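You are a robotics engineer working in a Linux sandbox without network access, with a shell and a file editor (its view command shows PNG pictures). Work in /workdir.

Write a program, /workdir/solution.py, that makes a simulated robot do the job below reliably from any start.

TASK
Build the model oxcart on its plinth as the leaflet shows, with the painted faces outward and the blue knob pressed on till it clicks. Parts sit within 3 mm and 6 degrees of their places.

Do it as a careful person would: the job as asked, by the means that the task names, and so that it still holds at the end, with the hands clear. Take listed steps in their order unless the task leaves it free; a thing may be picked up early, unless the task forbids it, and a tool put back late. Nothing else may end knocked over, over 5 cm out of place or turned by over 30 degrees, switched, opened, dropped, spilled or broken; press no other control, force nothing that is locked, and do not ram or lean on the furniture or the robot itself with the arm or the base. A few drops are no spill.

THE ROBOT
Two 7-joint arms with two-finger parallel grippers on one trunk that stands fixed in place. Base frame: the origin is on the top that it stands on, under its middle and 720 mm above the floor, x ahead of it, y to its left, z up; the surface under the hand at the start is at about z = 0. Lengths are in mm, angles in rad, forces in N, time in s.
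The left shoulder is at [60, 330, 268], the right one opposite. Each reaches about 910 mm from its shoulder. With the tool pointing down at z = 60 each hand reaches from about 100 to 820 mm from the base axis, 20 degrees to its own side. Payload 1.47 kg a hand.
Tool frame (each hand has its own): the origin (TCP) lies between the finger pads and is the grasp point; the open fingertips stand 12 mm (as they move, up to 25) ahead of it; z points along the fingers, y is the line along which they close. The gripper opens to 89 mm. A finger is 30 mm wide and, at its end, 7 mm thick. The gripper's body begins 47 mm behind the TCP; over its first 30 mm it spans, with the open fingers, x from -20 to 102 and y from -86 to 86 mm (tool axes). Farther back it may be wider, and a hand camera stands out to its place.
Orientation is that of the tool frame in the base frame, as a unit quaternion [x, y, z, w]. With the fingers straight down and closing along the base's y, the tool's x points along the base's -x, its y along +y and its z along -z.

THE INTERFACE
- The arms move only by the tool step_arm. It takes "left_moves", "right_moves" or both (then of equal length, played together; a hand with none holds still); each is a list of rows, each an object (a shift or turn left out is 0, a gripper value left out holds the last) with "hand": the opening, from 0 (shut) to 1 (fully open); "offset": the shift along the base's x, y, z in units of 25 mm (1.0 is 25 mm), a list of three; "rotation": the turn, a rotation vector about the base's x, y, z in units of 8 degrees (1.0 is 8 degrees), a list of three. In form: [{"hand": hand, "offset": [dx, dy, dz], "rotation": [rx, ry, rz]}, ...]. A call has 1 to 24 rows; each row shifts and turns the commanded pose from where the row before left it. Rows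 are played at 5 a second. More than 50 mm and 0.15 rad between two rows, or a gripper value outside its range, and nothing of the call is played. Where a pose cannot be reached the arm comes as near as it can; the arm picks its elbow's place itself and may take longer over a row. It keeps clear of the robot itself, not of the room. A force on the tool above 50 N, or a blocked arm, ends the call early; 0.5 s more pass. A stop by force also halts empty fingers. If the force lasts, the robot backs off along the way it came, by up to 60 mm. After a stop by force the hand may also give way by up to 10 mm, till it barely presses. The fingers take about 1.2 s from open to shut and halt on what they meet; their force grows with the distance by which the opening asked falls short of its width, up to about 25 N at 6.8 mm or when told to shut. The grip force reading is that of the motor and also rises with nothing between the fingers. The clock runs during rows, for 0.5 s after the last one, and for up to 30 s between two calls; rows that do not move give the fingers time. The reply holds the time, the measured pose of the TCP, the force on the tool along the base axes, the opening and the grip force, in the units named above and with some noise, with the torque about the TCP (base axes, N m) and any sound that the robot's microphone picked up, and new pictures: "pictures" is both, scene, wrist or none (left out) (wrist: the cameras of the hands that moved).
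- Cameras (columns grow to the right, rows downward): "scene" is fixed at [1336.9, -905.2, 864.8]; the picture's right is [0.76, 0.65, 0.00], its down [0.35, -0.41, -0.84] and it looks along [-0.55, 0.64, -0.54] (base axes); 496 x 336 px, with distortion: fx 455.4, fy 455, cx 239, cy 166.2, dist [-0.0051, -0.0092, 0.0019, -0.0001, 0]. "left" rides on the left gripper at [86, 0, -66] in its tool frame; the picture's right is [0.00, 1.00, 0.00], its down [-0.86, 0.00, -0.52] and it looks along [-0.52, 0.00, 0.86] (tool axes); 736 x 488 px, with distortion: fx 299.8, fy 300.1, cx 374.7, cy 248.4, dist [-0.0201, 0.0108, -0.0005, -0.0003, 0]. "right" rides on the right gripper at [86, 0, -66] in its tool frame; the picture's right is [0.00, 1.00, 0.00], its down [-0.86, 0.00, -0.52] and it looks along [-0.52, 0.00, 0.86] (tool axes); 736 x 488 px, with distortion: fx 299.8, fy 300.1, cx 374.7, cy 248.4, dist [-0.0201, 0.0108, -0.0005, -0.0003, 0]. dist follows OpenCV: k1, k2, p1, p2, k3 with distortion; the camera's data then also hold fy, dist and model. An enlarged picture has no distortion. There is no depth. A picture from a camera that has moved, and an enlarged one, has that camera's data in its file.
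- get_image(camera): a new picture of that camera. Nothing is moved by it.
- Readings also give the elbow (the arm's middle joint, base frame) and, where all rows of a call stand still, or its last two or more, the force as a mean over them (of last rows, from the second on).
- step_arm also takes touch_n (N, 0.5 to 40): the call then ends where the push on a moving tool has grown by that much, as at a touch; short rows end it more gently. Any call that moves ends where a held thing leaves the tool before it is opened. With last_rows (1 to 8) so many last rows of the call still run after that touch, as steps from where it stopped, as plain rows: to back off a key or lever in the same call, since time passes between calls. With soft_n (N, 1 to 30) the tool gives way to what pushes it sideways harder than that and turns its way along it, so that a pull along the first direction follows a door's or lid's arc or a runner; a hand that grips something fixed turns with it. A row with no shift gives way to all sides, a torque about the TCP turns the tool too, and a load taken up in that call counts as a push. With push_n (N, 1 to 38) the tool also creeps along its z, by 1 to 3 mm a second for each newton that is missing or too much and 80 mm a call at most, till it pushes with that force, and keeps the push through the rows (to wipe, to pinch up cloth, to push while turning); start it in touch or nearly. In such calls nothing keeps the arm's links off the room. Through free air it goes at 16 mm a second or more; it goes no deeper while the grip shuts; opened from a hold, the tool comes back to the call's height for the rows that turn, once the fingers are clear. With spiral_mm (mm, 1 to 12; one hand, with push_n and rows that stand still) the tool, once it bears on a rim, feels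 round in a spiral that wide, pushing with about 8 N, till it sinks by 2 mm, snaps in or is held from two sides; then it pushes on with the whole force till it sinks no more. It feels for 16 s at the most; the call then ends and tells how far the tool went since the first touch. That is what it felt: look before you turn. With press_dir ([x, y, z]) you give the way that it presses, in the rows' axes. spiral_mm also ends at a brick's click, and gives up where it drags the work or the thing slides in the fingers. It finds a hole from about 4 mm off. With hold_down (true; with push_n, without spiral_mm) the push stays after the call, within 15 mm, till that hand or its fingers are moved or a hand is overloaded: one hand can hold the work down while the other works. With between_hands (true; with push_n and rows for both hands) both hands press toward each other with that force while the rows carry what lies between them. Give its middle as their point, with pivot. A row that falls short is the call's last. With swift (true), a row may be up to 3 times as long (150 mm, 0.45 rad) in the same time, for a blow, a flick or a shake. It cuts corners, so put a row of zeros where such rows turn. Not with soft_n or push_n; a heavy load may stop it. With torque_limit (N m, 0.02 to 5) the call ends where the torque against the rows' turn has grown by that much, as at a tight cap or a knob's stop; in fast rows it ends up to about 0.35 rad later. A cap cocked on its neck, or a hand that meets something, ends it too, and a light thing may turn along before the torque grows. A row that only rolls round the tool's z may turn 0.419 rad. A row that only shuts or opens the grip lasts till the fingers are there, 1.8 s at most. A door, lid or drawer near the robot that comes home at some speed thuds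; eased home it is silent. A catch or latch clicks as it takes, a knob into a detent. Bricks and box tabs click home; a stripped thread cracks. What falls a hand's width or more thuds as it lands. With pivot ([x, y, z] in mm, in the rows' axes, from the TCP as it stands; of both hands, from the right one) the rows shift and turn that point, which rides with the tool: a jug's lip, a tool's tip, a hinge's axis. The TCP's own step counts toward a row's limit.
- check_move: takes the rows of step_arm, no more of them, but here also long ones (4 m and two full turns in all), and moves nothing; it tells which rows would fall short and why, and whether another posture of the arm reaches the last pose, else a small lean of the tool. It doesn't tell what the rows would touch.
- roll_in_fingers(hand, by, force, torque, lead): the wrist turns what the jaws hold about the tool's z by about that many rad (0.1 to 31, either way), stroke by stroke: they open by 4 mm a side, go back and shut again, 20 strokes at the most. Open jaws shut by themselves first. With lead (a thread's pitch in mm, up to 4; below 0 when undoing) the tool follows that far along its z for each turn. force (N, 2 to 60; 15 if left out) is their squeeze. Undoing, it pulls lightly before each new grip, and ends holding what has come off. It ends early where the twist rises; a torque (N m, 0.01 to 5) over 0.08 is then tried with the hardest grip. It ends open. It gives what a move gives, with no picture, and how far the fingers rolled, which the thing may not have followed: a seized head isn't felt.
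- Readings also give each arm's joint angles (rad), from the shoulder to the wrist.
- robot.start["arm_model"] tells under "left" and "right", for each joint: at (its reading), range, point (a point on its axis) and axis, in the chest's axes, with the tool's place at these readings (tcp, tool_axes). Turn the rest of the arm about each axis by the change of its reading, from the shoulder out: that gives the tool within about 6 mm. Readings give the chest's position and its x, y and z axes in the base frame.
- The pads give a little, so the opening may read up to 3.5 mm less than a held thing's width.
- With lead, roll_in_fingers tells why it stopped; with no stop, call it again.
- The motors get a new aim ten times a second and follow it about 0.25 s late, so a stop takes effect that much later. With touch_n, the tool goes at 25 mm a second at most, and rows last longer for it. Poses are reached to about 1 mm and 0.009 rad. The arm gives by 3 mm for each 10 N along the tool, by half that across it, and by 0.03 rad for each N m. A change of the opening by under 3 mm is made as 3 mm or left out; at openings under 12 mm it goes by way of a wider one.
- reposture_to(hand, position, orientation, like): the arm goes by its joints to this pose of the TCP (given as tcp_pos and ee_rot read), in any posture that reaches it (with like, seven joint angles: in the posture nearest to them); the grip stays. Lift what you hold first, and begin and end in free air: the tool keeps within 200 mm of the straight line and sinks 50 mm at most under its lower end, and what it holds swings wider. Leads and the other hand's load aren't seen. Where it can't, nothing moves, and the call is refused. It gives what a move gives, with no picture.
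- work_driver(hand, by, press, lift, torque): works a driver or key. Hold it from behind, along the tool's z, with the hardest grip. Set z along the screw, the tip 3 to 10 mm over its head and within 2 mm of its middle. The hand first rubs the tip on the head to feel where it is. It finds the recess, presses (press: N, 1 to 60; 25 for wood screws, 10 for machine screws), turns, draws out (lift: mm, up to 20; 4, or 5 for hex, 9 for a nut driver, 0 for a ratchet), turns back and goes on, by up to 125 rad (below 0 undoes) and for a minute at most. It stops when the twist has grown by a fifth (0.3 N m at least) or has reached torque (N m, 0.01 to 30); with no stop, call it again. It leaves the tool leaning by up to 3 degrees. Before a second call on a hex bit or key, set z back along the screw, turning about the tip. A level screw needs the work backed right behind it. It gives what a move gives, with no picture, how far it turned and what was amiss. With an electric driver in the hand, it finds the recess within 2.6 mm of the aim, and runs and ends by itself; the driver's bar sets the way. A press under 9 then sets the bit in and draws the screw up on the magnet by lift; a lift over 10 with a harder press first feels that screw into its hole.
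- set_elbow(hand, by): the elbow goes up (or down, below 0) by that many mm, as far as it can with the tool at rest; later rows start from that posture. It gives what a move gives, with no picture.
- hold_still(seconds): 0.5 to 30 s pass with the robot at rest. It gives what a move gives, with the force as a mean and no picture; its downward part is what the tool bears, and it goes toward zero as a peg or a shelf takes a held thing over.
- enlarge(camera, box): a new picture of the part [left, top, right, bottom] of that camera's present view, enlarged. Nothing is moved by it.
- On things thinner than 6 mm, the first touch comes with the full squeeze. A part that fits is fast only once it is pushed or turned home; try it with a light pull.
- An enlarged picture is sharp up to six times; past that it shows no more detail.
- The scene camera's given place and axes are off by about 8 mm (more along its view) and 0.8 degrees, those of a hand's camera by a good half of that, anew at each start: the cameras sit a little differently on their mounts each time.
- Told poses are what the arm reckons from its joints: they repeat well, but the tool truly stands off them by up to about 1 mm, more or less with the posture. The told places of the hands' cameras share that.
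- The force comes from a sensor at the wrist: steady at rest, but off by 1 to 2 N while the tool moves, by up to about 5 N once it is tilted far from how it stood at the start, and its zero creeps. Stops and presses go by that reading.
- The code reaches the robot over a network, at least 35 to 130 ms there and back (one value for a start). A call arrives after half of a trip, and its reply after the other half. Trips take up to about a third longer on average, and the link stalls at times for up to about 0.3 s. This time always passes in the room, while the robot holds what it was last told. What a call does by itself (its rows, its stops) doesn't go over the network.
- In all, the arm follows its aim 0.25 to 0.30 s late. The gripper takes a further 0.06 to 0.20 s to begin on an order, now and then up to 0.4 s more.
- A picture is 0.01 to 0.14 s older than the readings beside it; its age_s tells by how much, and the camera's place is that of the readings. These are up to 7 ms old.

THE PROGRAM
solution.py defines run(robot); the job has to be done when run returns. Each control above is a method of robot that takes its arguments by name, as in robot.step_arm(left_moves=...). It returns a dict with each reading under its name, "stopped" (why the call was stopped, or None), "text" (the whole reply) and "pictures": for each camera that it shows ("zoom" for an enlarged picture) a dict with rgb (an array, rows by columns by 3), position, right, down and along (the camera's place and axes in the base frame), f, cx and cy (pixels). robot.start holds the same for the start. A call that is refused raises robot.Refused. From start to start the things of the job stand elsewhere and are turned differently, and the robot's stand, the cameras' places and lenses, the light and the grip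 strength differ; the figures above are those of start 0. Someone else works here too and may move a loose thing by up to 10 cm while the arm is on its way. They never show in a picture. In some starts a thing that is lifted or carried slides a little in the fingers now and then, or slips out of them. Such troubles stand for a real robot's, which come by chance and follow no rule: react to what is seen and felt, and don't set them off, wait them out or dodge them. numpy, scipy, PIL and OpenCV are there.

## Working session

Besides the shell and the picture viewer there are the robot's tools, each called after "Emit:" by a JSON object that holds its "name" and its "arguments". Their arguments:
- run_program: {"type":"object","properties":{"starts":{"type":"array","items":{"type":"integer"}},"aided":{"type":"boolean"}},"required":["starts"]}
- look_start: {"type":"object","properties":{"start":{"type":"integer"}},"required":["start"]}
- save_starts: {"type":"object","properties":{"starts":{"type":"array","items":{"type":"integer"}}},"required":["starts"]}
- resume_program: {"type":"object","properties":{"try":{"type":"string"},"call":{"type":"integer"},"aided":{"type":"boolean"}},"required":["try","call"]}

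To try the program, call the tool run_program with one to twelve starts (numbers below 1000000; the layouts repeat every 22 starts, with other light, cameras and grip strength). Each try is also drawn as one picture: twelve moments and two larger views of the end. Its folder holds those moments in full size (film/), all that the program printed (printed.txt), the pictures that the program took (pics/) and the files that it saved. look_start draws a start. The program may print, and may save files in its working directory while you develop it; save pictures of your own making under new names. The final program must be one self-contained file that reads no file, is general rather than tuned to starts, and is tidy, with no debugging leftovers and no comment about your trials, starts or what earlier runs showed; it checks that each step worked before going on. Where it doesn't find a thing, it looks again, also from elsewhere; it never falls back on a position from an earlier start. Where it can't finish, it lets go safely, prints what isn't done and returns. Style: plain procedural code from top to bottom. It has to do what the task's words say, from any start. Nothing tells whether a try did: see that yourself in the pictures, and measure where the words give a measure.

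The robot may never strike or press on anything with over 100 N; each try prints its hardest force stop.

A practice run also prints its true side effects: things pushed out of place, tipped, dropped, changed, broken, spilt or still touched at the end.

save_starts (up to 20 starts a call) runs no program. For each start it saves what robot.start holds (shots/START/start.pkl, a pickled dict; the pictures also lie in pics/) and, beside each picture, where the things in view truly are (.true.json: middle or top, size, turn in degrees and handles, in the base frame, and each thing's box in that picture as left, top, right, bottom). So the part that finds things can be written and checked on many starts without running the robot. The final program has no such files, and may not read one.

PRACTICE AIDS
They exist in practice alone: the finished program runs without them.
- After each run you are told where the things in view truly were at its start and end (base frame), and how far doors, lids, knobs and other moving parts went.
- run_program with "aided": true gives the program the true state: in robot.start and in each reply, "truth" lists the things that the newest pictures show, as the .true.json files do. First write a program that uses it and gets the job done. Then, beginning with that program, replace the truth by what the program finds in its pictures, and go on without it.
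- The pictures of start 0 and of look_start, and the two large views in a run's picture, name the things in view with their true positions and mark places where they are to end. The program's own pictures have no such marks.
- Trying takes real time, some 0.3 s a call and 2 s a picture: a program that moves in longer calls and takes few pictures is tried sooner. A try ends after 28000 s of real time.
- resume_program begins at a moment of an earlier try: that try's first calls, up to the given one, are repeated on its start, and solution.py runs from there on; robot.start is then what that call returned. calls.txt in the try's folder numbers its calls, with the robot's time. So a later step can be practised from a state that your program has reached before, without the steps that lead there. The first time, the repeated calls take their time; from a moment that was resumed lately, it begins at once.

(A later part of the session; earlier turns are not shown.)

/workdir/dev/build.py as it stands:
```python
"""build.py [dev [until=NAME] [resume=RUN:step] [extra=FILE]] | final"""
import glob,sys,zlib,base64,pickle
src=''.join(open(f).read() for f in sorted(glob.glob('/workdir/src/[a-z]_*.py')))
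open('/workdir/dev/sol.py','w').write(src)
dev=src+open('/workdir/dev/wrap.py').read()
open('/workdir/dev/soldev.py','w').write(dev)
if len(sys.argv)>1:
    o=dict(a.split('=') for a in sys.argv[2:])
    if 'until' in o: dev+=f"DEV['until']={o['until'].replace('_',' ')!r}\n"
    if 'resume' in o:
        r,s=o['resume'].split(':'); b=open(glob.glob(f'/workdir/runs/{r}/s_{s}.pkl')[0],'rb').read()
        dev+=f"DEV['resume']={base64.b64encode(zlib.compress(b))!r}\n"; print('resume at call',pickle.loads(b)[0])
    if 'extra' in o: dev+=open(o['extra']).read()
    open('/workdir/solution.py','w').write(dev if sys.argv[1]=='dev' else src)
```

```bash
cd /workdir/dev; grep -n "take\|TROUBLE\|put_down\|==" ../runs/030_start73/log.txt | sed -n 1,22p | cut -c1-200; echo; grep -n "take\|TROUBLE\|put_down\|==" ../runs/030_start79/log.txt | tail -8 | cut -c1-200; echo; grep "take\|TROUBLE\|put_down\|==" /tmp/dry/79/log.txt | tail -9 | cut -c1-200; echo; grep -A22 "== right pin" /tmp/dry/73/log.txt | head -40 | cut -c1-200; cat py
```

```text
62:== chassis call 66 cpu 117
63: take chassis  right [ 401.2 -295.3   26.    -5.     0.1] tool [ 443.1 -299.    41.    -5.     0.1] cost 0.11 open 34 cpu 118
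104:== left wheel call 106 cpu 121
105: take wheel  right [ 504.5 -389.4   62.7  175.3    0. ] tool [ 504.5 -389.4  105.6   -4.7    0. ] cost 0.27 open 29.4 cpu 122
154:== right wheel call 153 cpu 126
155: take wheel  right [ 518.9 -219.9   62.7   -4.4    0.2] tool [ 519.  -219.9  105.6  175.6    0.2] cost 0.25 open 29.4 cpu 126
204:== left pin call 200 cpu 129
205: take pin  left [ 694.5  -25.2    0.2 -123.2    0.8] tool [691.5 -13.3  48.6 101.6  15.4] cost 2.48 open 30.8 cpu 137
248:== right pin call 242 cpu 140
259: TROUBLE 252 the pin cannot be gripped where it lies
293:== right pin call 287 cpu 180
294: take pin  right [ 478.4 -160.     5.7  162.8   89.8] tool [ 484.4 -140.8   27.1 -107.2    0.2] cost 4.02 open 19.8 cpu 307
308: put_down pin
315: TROUBLE 306 no grip was found in which the pin can be set in
317:== right pin call 307 cpu 312
318: take pin  right [ 582.9 -358.9   13.4  135.    89.9] tool [ 584.3 -357.5   34.5   45.     0.1] cost 4.04 open 22.7 cpu 356
333: take pin HANDOVER left [ 582.1 -358.9   53.6  134.9   89.7] tool [ 616.4 -324.8   41.4   45.9   74.7] cost 1.50 open 26.8 cpu 361
383:== floor call 371 cpu 365
470:== left side call 460 cpu 369
471: take side  left [439.9 285.2  20.2 180.    0.1] tool [410.  285.2  80.   -0.    0.1] cost 2.28 open 25.6 cpu 374
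520:== right side call 508 cpu 379
521: take side  left [439.9 334.6  20.1   0.1   0.1] tool [440.  334.5  83.8   0.1   0.1] cost 2.25 open 25.6 cpu 384

738: take yoke  left [ 668.7   12.2   -0.3 -161.2    0.9] tool [668.2  12.2  35.7 108.8   0.9] cost 1.51 open 33.4 cpu 228
780:== knob call 754 cpu 233
781: take knob  right [ 395.7 -159.8    8.6  171.2   89.4] tool [ 398.2 -143.2   28.8   81.2    0.6] cost 1.63 open 36.2 cpu 443
797: put_down knob
805: TROUBLE 776 no grip was found in which the knob can be set in
807:== knob call 777 cpu 452
808: take knob  right [ 461.5 -295.4   17.2    0.2   90. ] tool [ 461.6 -312.9   40.2   90.2   45. ] cost 9.12 open 36.2 cpu 478
853:== press 821

== yoke call 358 cpu 52
 take yoke  left [ 668.7   12.2   -0.3 -161.2    0.9] tool [668.2  12.2  35.7 -71.2   0.9] cost 1.45 open 33.4 cpu 53
== knob call 385 cpu 54
 take knob  right [ 395.7 -159.8    8.6  171.2   89.4] tool [ 398.2 -143.2   28.8   81.2    0.6] cost 1.54 open 36.2 cpu 340
 put_down knob
 TROUBLE 405 no grip was found in which the knob can be set in
== knob call 406 cpu 349
 take knob  right [ 459.8 -295.1   17.2    0.    90. ] tool [ 459.8 -312.5   40.2   90.    45. ] cost 8.13 open 36.2 cpu 375
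== press 434

== right pin call 107 cpu 17
   108 repo l[330. 480. 300. -90.   0.] w60.0 F[0 0 0]  
   109 step1 r[ 363.4   38.7  336.3 -150.    15. ] w0.0 F[0 0 0]  
   110 hold r[ 363.4   38.7  336.3 -150.    15. ] w0.0 F[0 0 0]  
   111 repo r[ 494.2 -149.3  124.3  165.     0. ] w0.0 F[0 0 0]  
   112 step2 touch_n=12 r[ 494.2 -149.3   82.8  165.     0. ] w0.0 F[0 0 0]  
   113 step4 touch_n=12 r[ 494.2 -149.3   41.8  165.     0. ] w0.0 F[0 0 0]  
  NOTE HIT right pin right call 113 gap -2.4 at [ 494.2 -149.3   35.6  165.     0. ]
  NOTE HIT right pin right call 113 gap -3.3 at [ 494.2 -149.3   33.8  165.     0. ]
   114 step9 touch_n=3 r[ 494.2 -149.3   33.8  165.     0. ] w0.0 F[0 0 0]  
  NOTE HIT right pin right call 114 gap -3.3 at [ 494.2 -149.3   32.3  165.     0. ]
   115 step1 r[ 494.2 -149.3   32.3  165.     0. ] w0.0 F[0 0 0]  
  NOTE HIT right pin right call 115 gap -3.3 at [ 491.5 -148.6   32.3  165.     0. ]
  NOTE HIT right pin right call 115 gap -3.3 at [ 483.4 -146.5   32.3  165.     0. ]
  NOTE HIT right pin right call 115 gap -2.2 at [ 475.4 -144.3   32.3  165.     0. ]
   116 step9 r[ 470.  -142.9   32.3  165.     0. ] w0.0 F[0 0 0]  
   117 step4 r[ 470.  -142.9   80.3  165.     0. ] w0.0 F[0 0 0]  
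 TROUBLE 117 the pin cannot be gripped where it lies
   118 hold r[ 470.  -142.9   80.3  165.     0. ] w0.0 F[0 0 0]  
   119 step6 touch_n=12 r[ 470.  -142.9  140.3  165.     0. ] w0.0 F[0 0 0]  
   120 step1 r[ 470.  -142.9  140.3  165.     0. ] w88.8 F[0 0 0]  
   121 hold r[ 470.  -142.9  140.3  165.     0. ] w88.8 F[0 0 0]  
   122 step1 r[ 470.  -142.9  162.   165.     0. ] w88.8 F[0 0 0]  
--
== right pin call 126 cpu 52
   127 step1 r[ 361.1  -71.   257.  -150.    35. ] w0.0 F[0 0 0]  
   128 hold r[ 361.1  -71.   257.  -150.    35. ] w0.0 F[0 0 0]  
   129 repo r[ 494.2 -165.7  125.5    0.    20. ] w0.0 F[0 0 0]  
   130 step2 touch_n=12 r[ 494.2 -165.7   81.3    0.    20. ] w0.0 F[0 0 0]  
   131 step4 touch_n=12 r[ 494.2 -150.3   43.     0.    20. ] w0.0 F[0 0 0]  
  NOTE HIT right pin right call 131 gap -2.2 at [ 494.2 -150.3   36.8    0.    20. ]
  NOTE HIT right pin right call 131 gap -3.3 at [ 494.2 -150.3   35.     0.    20. ]
   132 step9 touch_n=3 r[ 494.2 -150.3   35.     0.    20. ] w0.0 F[0 0 0]  
  NOTE HIT right pin right call 132 gap -3.8 at [ 494.2 -150.3   33.5    0.    20. ]
   133 step1 r[ 494.2 -150.3   33.5    0.    20. ] w0.0 F[0 0 0]  
  NOTE HIT right pin right call 133 gap -3.8 at [ 496.9 -150.3   33.5    0.    20. ]
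  NOTE HIT right pin right call 133 gap -3.5 at [ 505.3 -150.3   33.5    0.    20. ]
   134 step9 r[ 519.2 -150.3   33.5    0.    20. ] w0.0 F[0 0 0]  
   135 step4 r[ 519.2 -166.7   78.6    0.    20. ] w0.0 F[0 0 0]  
 TROUBLE 135 the pin cannot be gripped where it lies
#!/bin/bash
PYTHONPATH=/workdir/dev:$PYTHONPATH OMP_NUM_THREADS=1 exec python "$@"
```

```bash
cd /workdir/dev; python build.py dev; rm -rf /tmp/src_033; cp -r ../src /tmp/src_033; wc ../solution.py
```

```text
  2389  16078 128499 ../solution.py
```

Emit:
{"name": "run_program", "arguments": {"starts": [81,82,83,84,86,91,95,97,99,100,101,109]}}

```text
start 81: the program ran to its end; ended at 1598 s after 871 calls; force stops 0; side effects: none; picture: runs/033_start81/film.png
truly, at the start (base frame, mm): dark plinth middle [485.0, 3.0, 37.0], turned 92.0 degrees; red chassis middle [485.0, -295.0, 40.0], turned 90.0 degrees; painted wheel middle [508.0, -381.0, 63.0], turned 180.0 degrees; brass linchpin middle [692.0, -279.0, 21.0], turned -150.0 degrees; painted wheel middle [508.0, -210.0, 63.0], turned 0.0 degrees; brass linchpin middle [329.0, -134.0, 21.0], turned 86.0 degrees; cart floor middle [437.0, 180.0, 21.0], turned 90.0 degrees; painted cart side middle [440.0, 288.0, 50.0], turned -90.0 degrees; painted cart side middle [440.0, 332.0, 50.0], turned 90.0 degrees; painted end gate middle [405.0, 383.0, 37.0], turned 180.0 degrees; painted end gate middle [505.0, 383.0, 37.0], turned 180.0 degrees; little coffee sack middle [290.0, 335.0, 37.0], turned -108.0 degrees; little coffee sack middle [646.0, 462.0, 37.0], turned 74.0 degrees; yellow tie bar middle [551.0, 205.0, 14.0], turned 90.0 degrees; yellow tie bar middle [680.0, 140.0, 6.0], turned -88.0 degrees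; green yoke middle [611.0, 242.0, 20.0], turned -103.0 degrees
truly, at the end (base frame, mm): dark plinth middle [483.0, 2.0, 37.0], turned 92.0 degrees; red chassis middle [521.0, 1.0, 85.0], turned 91.0 degrees; painted wheel middle [432.0, 66.0, 71.0], turned 1.0 degrees; brass linchpin middle [435.0, -87.0, 80.0], turned -151.0 degrees; painted wheel middle [434.0, -66.0, 71.0], turned 1.0 degrees; brass linchpin middle [432.0, 87.0, 81.0], turned 19.0 degrees; cart floor middle [433.0, 0.0, 88.0], turned 91.0 degrees; painted cart side middle [434.0, -42.0, 123.0], turned -89.0 degrees; painted cart side middle [433.0, 42.0, 123.0], turned 91.0 degrees; painted end gate middle [372.0, 0.0, 122.0], turned 91.0 degrees; painted end gate middle [496.0, 1.0, 122.0], turned 91.0 degrees; little coffee sack middle [406.0, 0.0, 130.0], turned 114.0 degrees; little coffee sack middle [461.0, 0.0, 130.0], turned 7.0 degrees; yellow tie bar middle [496.0, 1.0, 157.0], turned 91.0 degrees; yellow tie bar middle [372.0, -1.0, 157.0], turned -90.0 degrees; green yoke middle [609.0, 3.0, 87.0], turned -89.0 degrees
The oxcart is built and the knob has clicked.
built 16 calls 871 cpu 315 leant [] 280:put bar

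start 82: the program ran to its end; ended at 1457 s after 851 calls; force stops 0; side effects: none; picture: runs/033_start82/film.png
truly, at the start (base frame, mm): dark plinth middle [480.0, -66.0, 37.0], turned 86.0 degrees; red chassis middle [483.0, -344.0, 40.0], turned 88.0 degrees; painted wheel middle [503.0, -430.0, 63.0], turned 178.0 degrees; brass linchpin middle [622.0, -525.0, 21.0], turned -5.0 degrees; painted wheel middle [508.0, -260.0, 63.0], turned -2.0 degrees; brass linchpin middle [688.0, -317.0, 21.0], turned -30.0 degrees; cart floor middle [437.0, 130.0, 21.0], turned 90.0 degrees; painted cart side middle [440.0, 238.0, 50.0], turned -90.0 degrees; painted cart side middle [440.0, 282.0, 50.0], turned 90.0 degrees; painted end gate middle [405.0, 333.0, 37.0], turned 180.0 degrees; painted end gate middle [505.0, 333.0, 37.0], turned 180.0 degrees; little coffee sack middle [307.0, 411.0, 37.0], turned -179.0 degrees; little coffee sack middle [659.0, 407.0, 37.0], turned -173.0 degrees; yellow tie bar middle [551.0, 155.0, 14.0], turned 90.0 degrees; yellow tie bar middle [592.0, 343.0, 14.0], turned 80.0 degrees; green yoke middle [638.0, 155.0, 20.0], turned 90.0 degrees
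truly, at the end (base frame, mm): dark plinth middle [480.0, -65.0, 37.0], turned 86.0 degrees; red chassis middle [519.0, -68.0, 85.0], turned 86.0 degrees; painted wheel middle [426.0, -128.0, 71.0], turned 176.0 degrees; brass linchpin middle [425.0, -149.0, 80.0], turned -53.0 degrees; cart floor middle [431.0, -62.0, 88.0], turned 86.0 degrees; painted cart side middle [434.0, -20.0, 123.0], turned 86.0 degrees; painted cart side middle [428.0, -104.0, 123.0], turned -94.0 degrees; painted end gate middle [369.0, -58.0, 122.0], turned 86.0 degrees; painted end gate middle [493.0, -66.0, 122.0], turned 86.0 degrees; little coffee sack middle [403.0, -60.0, 130.0], turned -167.0 degrees; little coffee sack middle [459.0, -64.0, 130.0], turned -54.0 degrees; yellow tie bar middle [493.0, -66.0, 157.0], turned -94.0 degrees; yellow tie bar middle [369.0, -59.0, 157.0], turned -94.0 degrees; green yoke middle [607.0, -73.0, 87.0], turned 87.0 degrees; blue knob middle [606.0, -73.0, 108.0], turned 78.0 degrees; corn mill crank middle [490.0, 629.0, 185.0], turned to -0.0 degrees (shut 0.0, open 360.0)
truly, parts that move: corn mill crank turns from 0 (shut) to 360 (open) degrees: -0 at the start, -0 to -0 on the way, -0 at the end
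The oxcart is built and the knob has clicked.
built 16 calls 851 cpu 279 leant [] 283:put bar

start 83: the program ran to its end; ended at 1455 s after 848 calls; force stops 0; side effects: none; picture: runs/033_start83/film.png
truly, at the start (base frame, mm): dark plinth middle [490.0, -15.0, 37.0], turned 90.0 degrees; red chassis middle [482.0, -299.0, 40.0], turned 89.0 degrees; painted wheel middle [503.0, -385.0, 63.0], turned 179.0 degrees; brass linchpin middle [640.0, -426.0, 29.0], turned -31.0 degrees; painted wheel middle [505.0, -214.0, 63.0], turned -1.0 degrees; brass linchpin middle [351.0, -142.0, 21.0], turned -177.0 degrees; cart floor middle [437.0, 180.0, 21.0], turned 90.0 degrees; painted cart side middle [440.0, 288.0, 50.0], turned -90.0 degrees; painted cart side middle [440.0, 332.0, 50.0], turned 90.0 degrees; painted end gate middle [405.0, 383.0, 37.0], turned 180.0 degrees; painted end gate middle [505.0, 383.0, 37.0], turned 180.0 degrees; little coffee sack middle [438.0, 472.0, 37.0], turned -145.0 degrees; little coffee sack middle [637.0, 319.0, 45.0], turned -155.0 degrees; yellow tie bar middle [549.0, 163.0, 14.0], turned -93.0 degrees; yellow tie bar middle [674.0, -21.0, 6.0], turned -79.0 degrees; green yoke middle [655.0, 141.0, 20.0], turned 100.0 degrees
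truly, at the end (base frame, mm): dark plinth middle [490.0, -15.0, 37.0], turned 90.0 degrees; red chassis middle [529.0, -15.0, 85.0], turned 90.0 degrees; painted wheel middle [440.0, -81.0, 71.0], turned -180.0 degrees; brass linchpin middle [440.0, 72.0, 80.0], turned 168.0 degrees; painted wheel middle [440.0, 52.0, 71.0], turned 0.0 degrees; brass linchpin middle [441.0, -102.0, 80.0], turned 25.0 degrees; cart floor middle [440.0, -15.0, 88.0], turned 90.0 degrees; painted cart side middle [441.0, 27.0, 123.0], turned 90.0 degrees; painted cart side middle [441.0, -57.0, 123.0], turned -90.0 degrees; painted end gate middle [378.0, -15.0, 122.0], turned -90.0 degrees; painted end gate middle [503.0, -16.0, 122.0], turned -90.0 degrees; little coffee sack middle [470.0, -15.0, 130.0], turned 177.0 degrees; little coffee sack middle [412.0, -16.0, 130.0], turned -147.0 degrees; yellow tie bar middle [503.0, -14.0, 157.0], turned -90.0 degrees; yellow tie bar middle [379.0, -15.0, 157.0], turned -90.0 degrees; green yoke middle [617.0, -15.0, 87.0], turned -90.0 degrees
The oxcart is built and the knob has clicked.
built 16 calls 848 cpu 242 leant [] 284:put bar

start 84: the program ran to its end; ended at 1470 s after 852 calls; force stops 0; side effects: none; picture: runs/033_start84/film.png
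truly, at the start (base frame, mm): dark plinth middle [492.0, -24.0, 37.0], turned 90.0 degrees; red chassis middle [484.0, -311.0, 40.0], turned 82.0 degrees; painted wheel middle [494.0, -398.0, 63.0], turned 172.0 degrees; brass linchpin middle [509.0, -184.0, 29.0], turned -99.0 degrees; painted wheel middle [518.0, -229.0, 63.0], turned -8.0 degrees; brass linchpin middle [448.0, -175.0, 29.0], turned 176.0 degrees; cart floor middle [437.0, 180.0, 21.0], turned 90.0 degrees; painted cart side middle [440.0, 288.0, 50.0], turned -90.0 degrees; painted cart side middle [440.0, 332.0, 50.0], turned 90.0 degrees; painted end gate middle [405.0, 383.0, 37.0], turned 180.0 degrees; painted end gate middle [505.0, 383.0, 37.0], turned 180.0 degrees; little coffee sack middle [632.0, 296.0, 45.0], turned 96.0 degrees; little coffee sack middle [636.0, 210.0, 45.0], turned -166.0 degrees; yellow tie bar middle [551.0, 205.0, 14.0], turned 90.0 degrees; yellow tie bar middle [643.0, 133.0, 14.0], turned 153.0 degrees; green yoke middle [489.0, 469.0, 12.0], turned -45.0 degrees
truly, at the end (base frame, mm): dark plinth middle [492.0, -24.0, 37.0], turned 90.0 degrees; red chassis middle [531.0, -23.0, 85.0], turned 91.0 degrees; painted wheel middle [443.0, -91.0, 71.0], turned -179.0 degrees; painted wheel middle [442.0, 43.0, 71.0], turned 1.0 degrees; brass linchpin middle [444.0, -111.0, 80.0], turned 101.0 degrees; cart floor middle [443.0, -25.0, 88.0], turned 90.0 degrees; painted cart side middle [443.0, -67.0, 123.0], turned -90.0 degrees; painted cart side middle [443.0, 17.0, 123.0], turned 90.0 degrees; painted end gate middle [505.0, -25.0, 122.0], turned 90.0 degrees; painted end gate middle [380.0, -25.0, 122.0], turned -90.0 degrees; little coffee sack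 middle [415.0, -25.0, 130.0], turned -156.0 degrees; little coffee sack middle [471.0, -25.0, 130.0], turned 149.0 degrees; yellow tie bar middle [505.0, -25.0, 157.0], turned -90.0 degrees; yellow tie bar middle [381.0, -26.0, 157.0], turned -90.0 degrees; green yoke middle [619.0, -22.0, 87.0], turned -89.0 degrees; blue knob middle [618.0, -22.0, 108.0], turned 125.0 degrees
The oxcart is built and the knob has clicked.
built 16 calls 852 cpu 285 leant [] 293:put bar

start 86: the program ran to its end; ended at 1380 s after 818 calls; force stops 0; side effects: none; picture: runs/033_start86/film.png
truly, at the start (base frame, mm): dark plinth middle [466.0, -82.0, 37.0], turned 91.0 degrees; red chassis middle [476.0, -352.0, 40.0], turned 88.0 degrees; painted wheel middle [495.0, -438.0, 63.0], turned 178.0 degrees; brass linchpin middle [651.0, -429.0, 21.0], turned 175.0 degrees; painted wheel middle [501.0, -267.0, 63.0], turned -2.0 degrees; brass linchpin middle [682.0, -232.0, 21.0], turned 48.0 degrees; cart floor middle [437.0, 130.0, 21.0], turned 90.0 degrees; painted cart side middle [440.0, 238.0, 50.0], turned -90.0 degrees; painted cart side middle [440.0, 282.0, 50.0], turned 90.0 degrees; painted end gate middle [405.0, 333.0, 37.0], turned 180.0 degrees; painted end gate middle [505.0, 333.0, 37.0], turned 180.0 degrees; little coffee sack middle [621.0, 343.0, 45.0], turned -106.0 degrees; little coffee sack middle [420.0, 423.0, 37.0], turned 103.0 degrees; yellow tie bar middle [559.0, 418.0, 6.0], turned 91.0 degrees; yellow tie bar middle [670.0, -108.0, 6.0], turned 107.0 degrees; green yoke middle [629.0, 193.0, 20.0], turned -61.0 degrees
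truly, at the end (base frame, mm): dark plinth middle [466.0, -83.0, 37.0], turned 92.0 degrees; red chassis middle [504.0, -81.0, 85.0], turned 92.0 degrees; painted wheel middle [413.0, -17.0, 71.0], turned 1.0 degrees; painted wheel middle [418.0, -151.0, 71.0], turned -178.0 degrees; brass linchpin middle [420.0, -171.0, 80.0], turned 34.0 degrees; cart floor middle [416.0, -85.0, 88.0], turned 92.0 degrees; painted cart side middle [414.0, -42.0, 123.0], turned 92.0 degrees; painted cart side middle [418.0, -126.0, 123.0], turned -88.0 degrees; painted end gate middle [354.0, -87.0, 122.0], turned 92.0 degrees; painted end gate middle [478.0, -82.0, 122.0], turned -88.0 degrees; little coffee sack middle [444.0, -83.0, 130.0], turned -129.0 degrees; little coffee sack middle [387.0, -85.0, 130.0], turned -118.0 degrees; yellow tie bar middle [354.0, -87.0, 157.0], turned 92.0 degrees; yellow tie bar middle [479.0, -82.0, 157.0], turned 92.0 degrees; green yoke middle [592.0, -78.0, 87.0], turned 92.0 degrees; blue knob middle [591.0, -77.0, 108.0], turned -152.0 degrees
The oxcart is built and the knob has clicked.
built 16 calls 818 cpu 261 leant []

start 91: the program ran to its end; ended at 1651 s after 925 calls; force stops 0; side effects: none; picture: runs/033_start91/film.png
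truly, at the start (base frame, mm): dark plinth middle [512.0, -65.0, 37.0], turned -90.0 degrees; red chassis middle [465.0, -330.0, 40.0], turned 91.0 degrees; painted wheel middle [488.0, -415.0, 63.0], turned -179.0 degrees; brass linchpin middle [632.0, -518.0, 21.0], turned -52.0 degrees; painted wheel middle [486.0, -244.0, 63.0], turned 1.0 degrees; brass linchpin middle [576.0, -463.0, 29.0], turned -163.0 degrees; cart floor middle [428.0, 123.0, 21.0], turned 89.0 degrees; painted cart side middle [433.0, 231.0, 50.0], turned -91.0 degrees; painted cart side middle [434.0, 275.0, 50.0], turned 89.0 degrees; painted end gate middle [400.0, 327.0, 37.0], turned 179.0 degrees; painted end gate middle [500.0, 325.0, 37.0], turned 179.0 degrees; little coffee sack middle [644.0, 234.0, 45.0], turned 177.0 degrees; little coffee sack middle [666.0, 383.0, 37.0], turned -29.0 degrees; yellow tie bar middle [542.0, 146.0, 14.0], turned 89.0 degrees; yellow tie bar middle [584.0, 145.0, 14.0], turned 89.0 degrees; green yoke middle [497.0, 432.0, 12.0], turned -11.0 degrees
truly, at the end (base frame, mm): dark plinth middle [512.0, -65.0, 37.0], turned -90.0 degrees; red chassis middle [473.0, -65.0, 85.0], turned -90.0 degrees; painted wheel middle [562.0, -133.0, 71.0], turned 180.0 degrees; brass linchpin middle [562.0, -151.0, 81.0], turned 15.0 degrees; cart floor middle [562.0, -65.0, 88.0], turned 90.0 degrees; painted cart side middle [562.0, -23.0, 123.0], turned 90.0 degrees; painted cart side middle [562.0, -107.0, 123.0], turned -90.0 degrees; painted end gate middle [624.0, -65.0, 122.0], turned -90.0 degrees; painted end gate middle [500.0, -65.0, 122.0], turned 90.0 degrees; little coffee sack middle [590.0, -64.0, 130.0], turned 76.0 degrees; little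 coffee sack middle [534.0, -65.0, 130.0], turned -119.0 degrees; yellow tie bar middle [499.0, -65.0, 157.0], turned 90.0 degrees; yellow tie bar middle [624.0, -65.0, 157.0], turned -90.0 degrees; green yoke middle [386.0, -65.0, 87.0], turned 90.0 degrees; blue knob middle [386.0, -65.0, 108.0], turned 94.0 degrees; corn mill crank middle [490.0, 629.0, 185.0], turned to -0.0 degrees (shut 0.0, open 360.0)
truly, parts that move: corn mill crank turns from 0 (shut) to 360 (open) degrees: -0 at the start, -0 to -0 on the way, -0 at the end
The oxcart is built and the knob has clicked.
built 16 calls 925 cpu 272 leant [] 282:put bar 423:left arm was stopped (left hand): th 424:side slipped out of the fingers

start 95: the program ran to its end; ended at 1919 s after 1023 calls; force stops 0; side effects: none; picture: runs/033_start95/film.png
truly, at the start (base frame, mm): dark plinth middle [476.0, -12.0, 37.0], turned 84.0 degrees; red chassis middle [490.0, -303.0, 40.0], turned 85.0 degrees; painted wheel middle [504.0, -390.0, 63.0], turned 175.0 degrees; brass linchpin middle [493.0, -150.0, 9.0], turned 169.0 degrees; painted wheel middle [519.0, -220.0, 63.0], turned -5.0 degrees; brass linchpin middle [694.0, -25.0, 21.0], turned -52.0 degrees; cart floor middle [437.0, 180.0, 21.0], turned 90.0 degrees; painted cart side middle [440.0, 288.0, 50.0], turned -90.0 degrees; painted cart side middle [440.0, 332.0, 50.0], turned 90.0 degrees; painted end gate middle [405.0, 383.0, 37.0], turned 180.0 degrees; painted end gate middle [505.0, 383.0, 37.0], turned 180.0 degrees; little coffee sack middle [319.0, 389.0, 37.0], turned -168.0 degrees; little coffee sack middle [685.0, 345.0, 37.0], turned -162.0 degrees; yellow tie bar middle [536.0, 450.0,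 6.0], turned -18.0 degrees; yellow tie bar middle [375.0, 462.0, 6.0], turned -166.0 degrees; green yoke middle [640.0, 243.0, 20.0], turned 8.0 degrees
truly, at the end (base frame, mm): dark plinth middle [476.0, -12.0, 37.0], turned 84.0 degrees; red chassis middle [514.0, -16.0, 85.0], turned 84.0 degrees; painted wheel middle [420.0, -73.0, 71.0], turned 174.0 degrees; brass linchpin middle [418.0, -93.0, 81.0], turned 84.0 degrees; painted wheel middle [433.0, 59.0, 71.0], turned -6.0 degrees; brass linchpin middle [436.0, 79.0, 80.0], turned -81.0 degrees; cart floor middle [427.0, -7.0, 88.0], turned 84.0 degrees; painted cart side middle [431.0, 35.0, 123.0], turned 84.0 degrees; painted cart side middle [423.0, -49.0, 123.0], turned -96.0 degrees; painted end gate middle [366.0, -1.0, 122.0], turned -96.0 degrees; painted end gate middle [489.0, -13.0, 122.0], turned 84.0 degrees; little coffee sack middle [399.0, -4.0, 130.0], turned 55.0 degrees; little coffee sack middle [455.0, -10.0, 130.0], turned -42.0 degrees; yellow tie bar middle [365.0, -1.0, 157.0], turned -96.0 degrees; yellow tie bar middle [489.0, -14.0, 157.0], turned -96.0 degrees; green yoke middle [602.0, -24.0, 87.0], turned 84.0 degrees
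The oxcart is built and the knob has clicked.
built 16 calls 1022 cpu 670 leant [] 247:pin cannot be gripped where it lies 292:pin cannot be gripped where it lies 341:put pin 348:rip was found in which the pin can b 364:sture_to was refused (it found no wa

start 97: the program ran to its end; ended at 1641 s after 892 calls; force stops 0; side effects: none; picture: runs/033_start97/film.png
truly, at the start (base frame, mm): dark plinth middle [470.0, -89.0, 37.0], turned 90.0 degrees; red chassis middle [485.0, -345.0, 40.0], turned 90.0 degrees; painted wheel middle [508.0, -431.0, 63.0], turned 180.0 degrees; brass linchpin middle [490.0, -518.0, 21.0], turned 104.0 degrees; painted wheel middle [508.0, -260.0, 63.0], turned 0.0 degrees; brass linchpin middle [685.0, -211.0, 21.0], turned -34.0 degrees; cart floor middle [422.0, 124.0, 21.0], turned 88.0 degrees; painted cart side middle [429.0, 232.0, 50.0], turned -92.0 degrees; painted cart side middle [430.0, 276.0, 50.0], turned 88.0 degrees; painted end gate middle [397.0, 328.0, 37.0], turned 178.0 degrees; painted end gate middle [497.0, 325.0, 37.0], turned 178.0 degrees; little coffee sack middle [356.0, 410.0, 37.0], turned 32.0 degrees; little coffee sack middle [626.0, 399.0, 23.0], turned 2.0 degrees; yellow tie bar middle [626.0, 266.0, 14.0], turned 6.0 degrees; yellow tie bar middle [579.0, 144.0, 14.0], turned 88.0 degrees; green yoke middle [685.0, 167.0, 8.0], turned 105.0 degrees
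truly, at the end (base frame, mm): dark plinth middle [469.0, -88.0, 37.0], turned 90.0 degrees; red chassis middle [508.0, -90.0, 85.0], turned 88.0 degrees; painted wheel middle [422.0, -21.0, 71.0], turned -2.0 degrees; painted wheel middle [417.0, -154.0, 71.0], turned 178.0 degrees; brass linchpin middle [417.0, -174.0, 80.0], turned -52.0 degrees; cart floor middle [420.0, -88.0, 88.0], turned 88.0 degrees; painted cart side middle [421.0, -46.0, 123.0], turned 88.0 degrees; painted cart side middle [418.0, -129.0, 123.0], turned -92.0 degrees; painted end gate middle [358.0, -85.0, 122.0], turned -92.0 degrees; painted end gate middle [481.0, -90.0, 122.0], turned -92.0 degrees; little coffee sack middle [448.0, -89.0, 130.0], turned 7.0 degrees; little coffee sack middle [392.0, -86.0, 130.0], turned -167.0 degrees; yellow tie bar middle [482.0, -90.0, 157.0], turned -92.0 degrees; yellow tie bar middle [358.0, -85.0, 157.0], turned -92.0 degrees; green yoke middle [596.0, -93.0, 87.0], turned -90.0 degrees; blue knob middle [595.0, -93.0, 108.0], turned 46.0 degrees
The oxcart is built and the knob has clicked.
built 16 calls 891 cpu 455 leant [] 278:sture_to was refused (it found no wa

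start 99: the program ran to its end; ended at 1735 s after 974 calls; force stops 0; side effects: none; picture: runs/033_start99/film.png
truly, at the start (base frame, mm): dark plinth middle [476.0, -54.0, 37.0], turned 85.0 degrees; red chassis middle [485.0, -345.0, 40.0], turned 90.0 degrees; painted wheel middle [508.0, -431.0, 63.0], turned 180.0 degrees; brass linchpin middle [661.0, -500.0, 21.0], turned 29.0 degrees; painted wheel middle [508.0, -260.0, 63.0], turned 0.0 degrees; brass linchpin middle [470.0, -503.0, 21.0], turned 50.0 degrees; cart floor middle [437.0, 130.0, 21.0], turned 90.0 degrees; painted cart side middle [440.0, 238.0, 50.0], turned -90.0 degrees; painted cart side middle [440.0, 282.0, 50.0], turned 90.0 degrees; painted end gate middle [405.0, 333.0, 37.0], turned 180.0 degrees; painted end gate middle [505.0, 333.0, 37.0], turned 180.0 degrees; little coffee sack middle [306.0, 285.0, 37.0], turned 176.0 degrees; little coffee sack middle [651.0, 424.0, 37.0], turned -54.0 degrees; yellow tie bar middle [350.0, 412.0, 6.0], turned -34.0 degrees; yellow tie bar middle [506.0, 427.0, 6.0], turned -30.0 degrees; green yoke middle [640.0, 121.0, 20.0], turned -150.0 degrees
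truly, at the end (base frame, mm): dark plinth middle [475.0, -53.0, 37.0], turned 85.0 degrees; red chassis middle [514.0, -58.0, 85.0], turned 85.0 degrees; painted wheel middle [419.0, -117.0, 71.0], turned -6.0 degrees; brass linchpin middle [418.0, -136.0, 81.0], turned -1.0 degrees; cart floor middle [426.0, -50.0, 88.0], turned 84.0 degrees; painted cart side middle [430.0, -8.0, 123.0], turned 84.0 degrees; painted cart side middle [422.0, -92.0, 123.0], turned -96.0 degrees; painted end gate middle [488.0, -56.0, 122.0], turned -95.0 degrees; painted end gate middle [365.0, -43.0, 122.0], turned 85.0 degrees; little coffee sack middle [398.0, -47.0, 130.0], turned 57.0 degrees; little coffee sack middle [454.0, -52.0, 130.0], turned -129.0 degrees; yellow tie bar middle [488.0, -56.0, 157.0], turned -96.0 degrees; yellow tie bar middle [365.0, -43.0, 157.0], turned -96.0 degrees; green yoke middle [601.0, -66.0, 87.0], turned 85.0 degrees; blue knob middle [601.0, -66.0, 108.0], turned -121.0 degrees; corn mill crank middle [490.0, 629.0, 185.0], turned to -0.0 degrees (shut 0.0, open 360.0)
truly, parts that move: corn mill crank turns from 0 (shut) to 360 (open) degrees: -0 at the start, -0 to -0 on the way, -0 at the end
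The oxcart is built and the knob has clicked.
built 16 calls 974 cpu 344 leant [] 244:right hand was stopped in row 17 (ri 245:pin slipped out of the fingers 281:right hand was stopped in row 15 (ri 282:pin slipped out of the fingers 774:left hand was stopped in row 7 (left

start 100: the program ran to its end; ended at 1684 s after 951 calls; force stops 0; side effects: none; picture: runs/033_start100/film.png
truly, at the start (base frame, mm): dark plinth middle [475.0, -26.0, 37.0], turned 89.0 degrees; red chassis middle [485.0, -295.0, 40.0], turned 90.0 degrees; painted wheel middle [508.0, -381.0, 63.0], turned 180.0 degrees; brass linchpin middle [690.0, -86.0, 21.0], turned -91.0 degrees; painted wheel middle [508.0, -210.0, 63.0], turned 0.0 degrees; brass linchpin middle [663.0, -456.0, 21.0], turned -79.0 degrees; cart floor middle [432.0, 177.0, 21.0], turned 91.0 degrees; painted cart side middle [433.0, 285.0, 50.0], turned -89.0 degrees; painted cart side middle [432.0, 330.0, 50.0], turned 91.0 degrees; painted end gate middle [397.0, 380.0, 37.0], turned -179.0 degrees; painted end gate middle [497.0, 381.0, 37.0], turned -179.0 degrees; little coffee sack middle [560.0, 320.0, 45.0], turned 91.0 degrees; little coffee sack middle [636.0, 405.0, 45.0], turned 62.0 degrees; yellow tie bar middle [550.0, 155.0, 14.0], turned 95.0 degrees; yellow tie bar middle [588.0, 205.0, 14.0], turned 91.0 degrees; green yoke middle [652.0, 212.0, 20.0], turned 80.0 degrees
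truly, at the end (base frame, mm): dark plinth middle [475.0, -25.0, 37.0], turned 89.0 degrees; red chassis middle [514.0, -26.0, 85.0], turned 90.0 degrees; painted wheel middle [426.0, 41.0, 71.0], turned -1.0 degrees; brass linchpin middle [425.0, -112.0, 81.0], turned -102.0 degrees; painted wheel middle [425.0, -91.0, 71.0], turned 180.0 degrees; brass linchpin middle [427.0, 62.0, 80.0], turned 148.0 degrees; cart floor middle [426.0, -25.0, 88.0], turned 89.0 degrees; painted cart side middle [427.0, 17.0, 123.0], turned 90.0 degrees; painted cart side middle [426.0, -67.0, 123.0], turned -91.0 degrees; painted end gate middle [364.0, -24.0, 122.0], turned -91.0 degrees; painted end gate middle [488.0, -26.0, 122.0], turned -91.0 degrees; little coffee sack middle [454.0, -25.0, 130.0], turned 53.0 degrees; little coffee sack middle [398.0, -25.0, 130.0], turned 29.0 degrees; yellow tie bar middle [364.0, -25.0, 157.0], turned -91.0 degrees; yellow tie bar middle [489.0, -26.0, 157.0], turned 90.0 degrees; green yoke middle [602.0, -27.0, 87.0], turned 88.0 degrees
The oxcart is built and the knob has clicked.
built 16 calls 951 cpu 324 leant [] 152:right hand was stopped in row 1 (rig 153:wheel slipped out of the fingers 329:put bar 476:left hand was stopped in row 13 (lef 477:side slipped out of the fingers

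start 101: the program ran to its end; ended at 1489 s after 824 calls; force stops 0; side effects: none; picture: runs/033_start101/film.png
truly, at the start (base frame, mm): dark plinth middle [468.0, -18.0, 37.0], turned -89.0 degrees; red chassis middle [476.0, -312.0, 40.0], turned 84.0 degrees; painted wheel middle [490.0, -399.0, 63.0], turned 174.0 degrees; brass linchpin middle [613.0, -324.0, 29.0], turned -31.0 degrees; painted wheel middle [507.0, -229.0, 63.0], turned -6.0 degrees; brass linchpin middle [668.0, -128.0, 21.0], turned -9.0 degrees; cart floor middle [443.0, 178.0, 21.0], turned 90.0 degrees; painted cart side middle [447.0, 285.0, 50.0], turned -90.0 degrees; painted cart side middle [447.0, 330.0, 50.0], turned 90.0 degrees; painted end gate middle [413.0, 381.0, 37.0], turned 180.0 degrees; painted end gate middle [513.0, 380.0, 37.0], turned 180.0 degrees; little coffee sack middle [564.0, 481.0, 37.0], turned 61.0 degrees; little coffee sack middle [639.0, 234.0, 45.0], turned -89.0 degrees; yellow tie bar middle [580.0, 178.0, 14.0], turned 97.0 degrees; yellow tie bar middle [461.0, 469.0, 6.0], turned 53.0 degrees; green yoke middle [668.0, 13.0, 12.0], turned 109.0 degrees
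truly, at the end (base frame, mm): dark plinth middle [468.0, -18.0, 37.0], turned -89.0 degrees; red chassis middle [430.0, -18.0, 85.0], turned -90.0 degrees; painted wheel middle [519.0, -84.0, 71.0], turned 180.0 degrees; brass linchpin middle [519.0, -105.0, 80.0], turned -94.0 degrees; painted wheel middle [518.0, 50.0, 72.0], turned 0.0 degrees; cart floor middle [519.0, -18.0, 88.0], turned 90.0 degrees; painted cart side middle [519.0, 24.0, 123.0], turned 90.0 degrees; painted cart side middle [519.0, -60.0, 123.0], turned -90.0 degrees; painted end gate middle [457.0, -18.0, 122.0], turned -90.0 degrees; painted end gate middle [581.0, -18.0, 122.0], turned 90.0 degrees; little coffee sack middle [547.0, -18.0, 130.0], turned 40.0 degrees; little coffee sack middle [492.0, -18.0, 130.0], turned 90.0 degrees; yellow tie bar middle [457.0, -18.0, 157.0], turned 90.0 degrees; yellow tie bar middle [580.0, -18.0, 157.0], turned -90.0 degrees; green yoke middle [342.0, -18.0, 87.0], turned 90.0 degrees; blue knob middle [343.0, -18.0, 108.0], turned -165.0 degrees
The oxcart is built and the knob has clicked.
built 16 calls 824 cpu 613 leant [] 729:put knob 736:rip was found in which the knob can

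start 109: the program ran to its end; ended at 1574 s after 909 calls; force stops 0; side effects: none; picture: runs/033_start109/film.png
truly, at the start (base frame, mm): dark plinth middle [455.0, -84.0, 37.0], turned 91.0 degrees; red chassis middle [485.0, -345.0, 40.0], turned 90.0 degrees; painted wheel middle [508.0, -431.0, 63.0], turned 180.0 degrees; brass linchpin middle [700.0, -407.0, 21.0], turned -144.0 degrees; painted wheel middle [508.0, -260.0, 63.0], turned 0.0 degrees; brass linchpin middle [455.0, -491.0, 21.0], turned 41.0 degrees; cart floor middle [423.0, 123.0, 21.0], turned 88.0 degrees; painted cart side middle [430.0, 230.0, 50.0], turned -92.0 degrees; painted cart side middle [431.0, 275.0, 50.0], turned 88.0 degrees; painted end gate middle [398.0, 327.0, 37.0], turned 178.0 degrees; painted end gate middle [498.0, 323.0, 37.0], turned 178.0 degrees; little coffee sack middle [558.0, 258.0, 45.0], turned 88.0 degrees; little coffee sack middle [668.0, 140.0, 41.0], turned -113.0 degrees; yellow tie bar middle [532.0, 115.0, 14.0], turned -97.0 degrees; yellow tie bar middle [681.0, 1.0, 6.0], turned -87.0 degrees; green yoke middle [411.0, 416.0, 12.0], turned 33.0 degrees
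truly, at the end (base frame, mm): dark plinth middle [455.0, -84.0, 37.0], turned 91.0 degrees; red chassis middle [494.0, -82.0, 85.0], turned 91.0 degrees; painted wheel middle [407.0, -152.0, 71.0], turned -179.0 degrees; brass linchpin middle [407.0, -172.0, 80.0], turned 13.0 degrees; cart floor middle [406.0, -85.0, 88.0], turned 91.0 degrees; painted cart side middle [406.0, -43.0, 123.0], turned 91.0 degrees; painted cart side middle [408.0, -127.0, 123.0], turned -89.0 degrees; painted end gate middle [344.0, -85.0, 122.0], turned -89.0 degrees; painted end gate middle [469.0, -83.0, 122.0], turned 91.0 degrees; little coffee sack middle [434.0, -85.0, 130.0], turned -115.0 degrees; little coffee sack middle [379.0, -87.0, 130.0], turned -87.0 degrees; yellow tie bar middle [469.0, -83.0, 157.0], turned -89.0 degrees; yellow tie bar middle [345.0, -86.0, 157.0], turned 92.0 degrees; green yoke middle [582.0, -80.0, 87.0], turned 92.0 degrees; blue knob middle [582.0, -80.0, 108.0], turned -62.0 degrees; corn mill crank middle [490.0, 629.0, 185.0], turned to -0.0 degrees (shut 0.0, open 360.0)
truly, parts that move: corn mill crank turns from 0 (shut) to 360 (open) degrees: -0 at the start, -0 to -0 on the way, -0 at the end
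The oxcart is built and the knob has clicked.
built 16 calls 908 cpu 364 leant [] 284:sture_to was refused (it found no wa 300:put bar 479:left hand was stopped in row 12 (lef 480:gate slipped out of the fingers
```

```bash
cd /workdir/dev; cat endm.py; ./py endm.py 033 81 82 83 84 86 91; cp /tmp/m.png /tmp/m1.png; ./py endm.py 033 95 97 99 100 101 109; cp /tmp/m.png /tmp/m2.png; grep -h "TROUBLE\|put_down" ../runs/033_start{91,95,97,99,100,109}/log.txt | cut -c1-190
```

```text
"""endm.py RUN starts…: crops of the final inspection pictures about the cart"""
import sys,glob,re,pickle,numpy as np
from PIL import Image,ImageDraw
run=sys.argv[1]; rows=[]
import json,os
for s in sys.argv[2:]:
    d=f'/workdir/runs/{run}_start{s}'
    fs=sorted(glob.glob(d+'/pics/*.png'),key=lambda f:int(os.path.basename(f).split('_')[0]))[-4:]
    row=[]
    for f in fs:
        im=Image.open(f).convert('RGB'); w,h=im.size
        im=im.crop((w//2-160,h//2-200,w//2+160,h//2+70)); ImageDraw.Draw(im).text((3,3),s,fill=(255,255,0)); row.append(np.clip(np.array(im)*1.3,0,255).astype(np.uint8))
    rows.append(np.concatenate(row,1))
Image.fromarray(np.concatenate(rows,0)).save('/tmp/m.png')
 put_down bar
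 TROUBLE 423 the left arm was stopped (left hand): the held thing left the tool; the commanded pose is now the measured one
 TROUBLE 424 the side slipped out of the fingers
 TROUBLE 247 the pin cannot be gripped where it lies
 TROUBLE 292 the pin cannot be gripped where it lies
 put_down pin
 TROUBLE 348 no grip was found in which the pin can be set in
 TROUBLE 364 reposture_to was refused (it found no way there; nothing moved)
 TROUBLE 364 there is no clear way for the right hand
 TROUBLE 629 the front gate does not sit in its place
 TROUBLE 823 the bar is not where it was
 TROUBLE 885 there is no clear way for the right hand
 TROUBLE 278 reposture_to was refused (it found no way there; nothing moved)
 TROUBLE 278 there is no clear way for the right hand
 TROUBLE 244 the right hand was stopped in row 17 (right hand): the held thing left the tool; the commanded pose is now the measured one
 TROUBLE 245 the pin slipped out of the fingers
 TROUBLE 281 the right hand was stopped in row 15 (right hand): the held thing left the tool; the commanded pose is now the measured one
 TROUBLE 282 the pin slipped out of the fingers
 TROUBLE 774 the left hand was stopped in row 7 (left hand): the held thing left the tool; the commanded pose is now the measured one
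 TROUBLE 775 the bar slipped out of the fingers
 TROUBLE 152 the right hand was stopped in row 1 (right hand): the held thing left the tool; the commanded pose is now the measured one
 TROUBLE 153 the wheel slipped out of the fingers
 put_down bar
 TROUBLE 476 the left hand was stopped in row 13 (left hand): the held thing left the tool; the commanded pose is now the measured one
 TROUBLE 477 the side slipped out of the fingers
 TROUBLE 284 reposture_to was refused (it found no way there; nothing moved)
 TROUBLE 284 there is no clear way for the right hand
 put_down bar
 TROUBLE 479 the left hand was stopped in row 12 (left hand): the held thing left the tool; the commanded pose is now the measured one
 TROUBLE 480 the gate slipped out of the fingers
```

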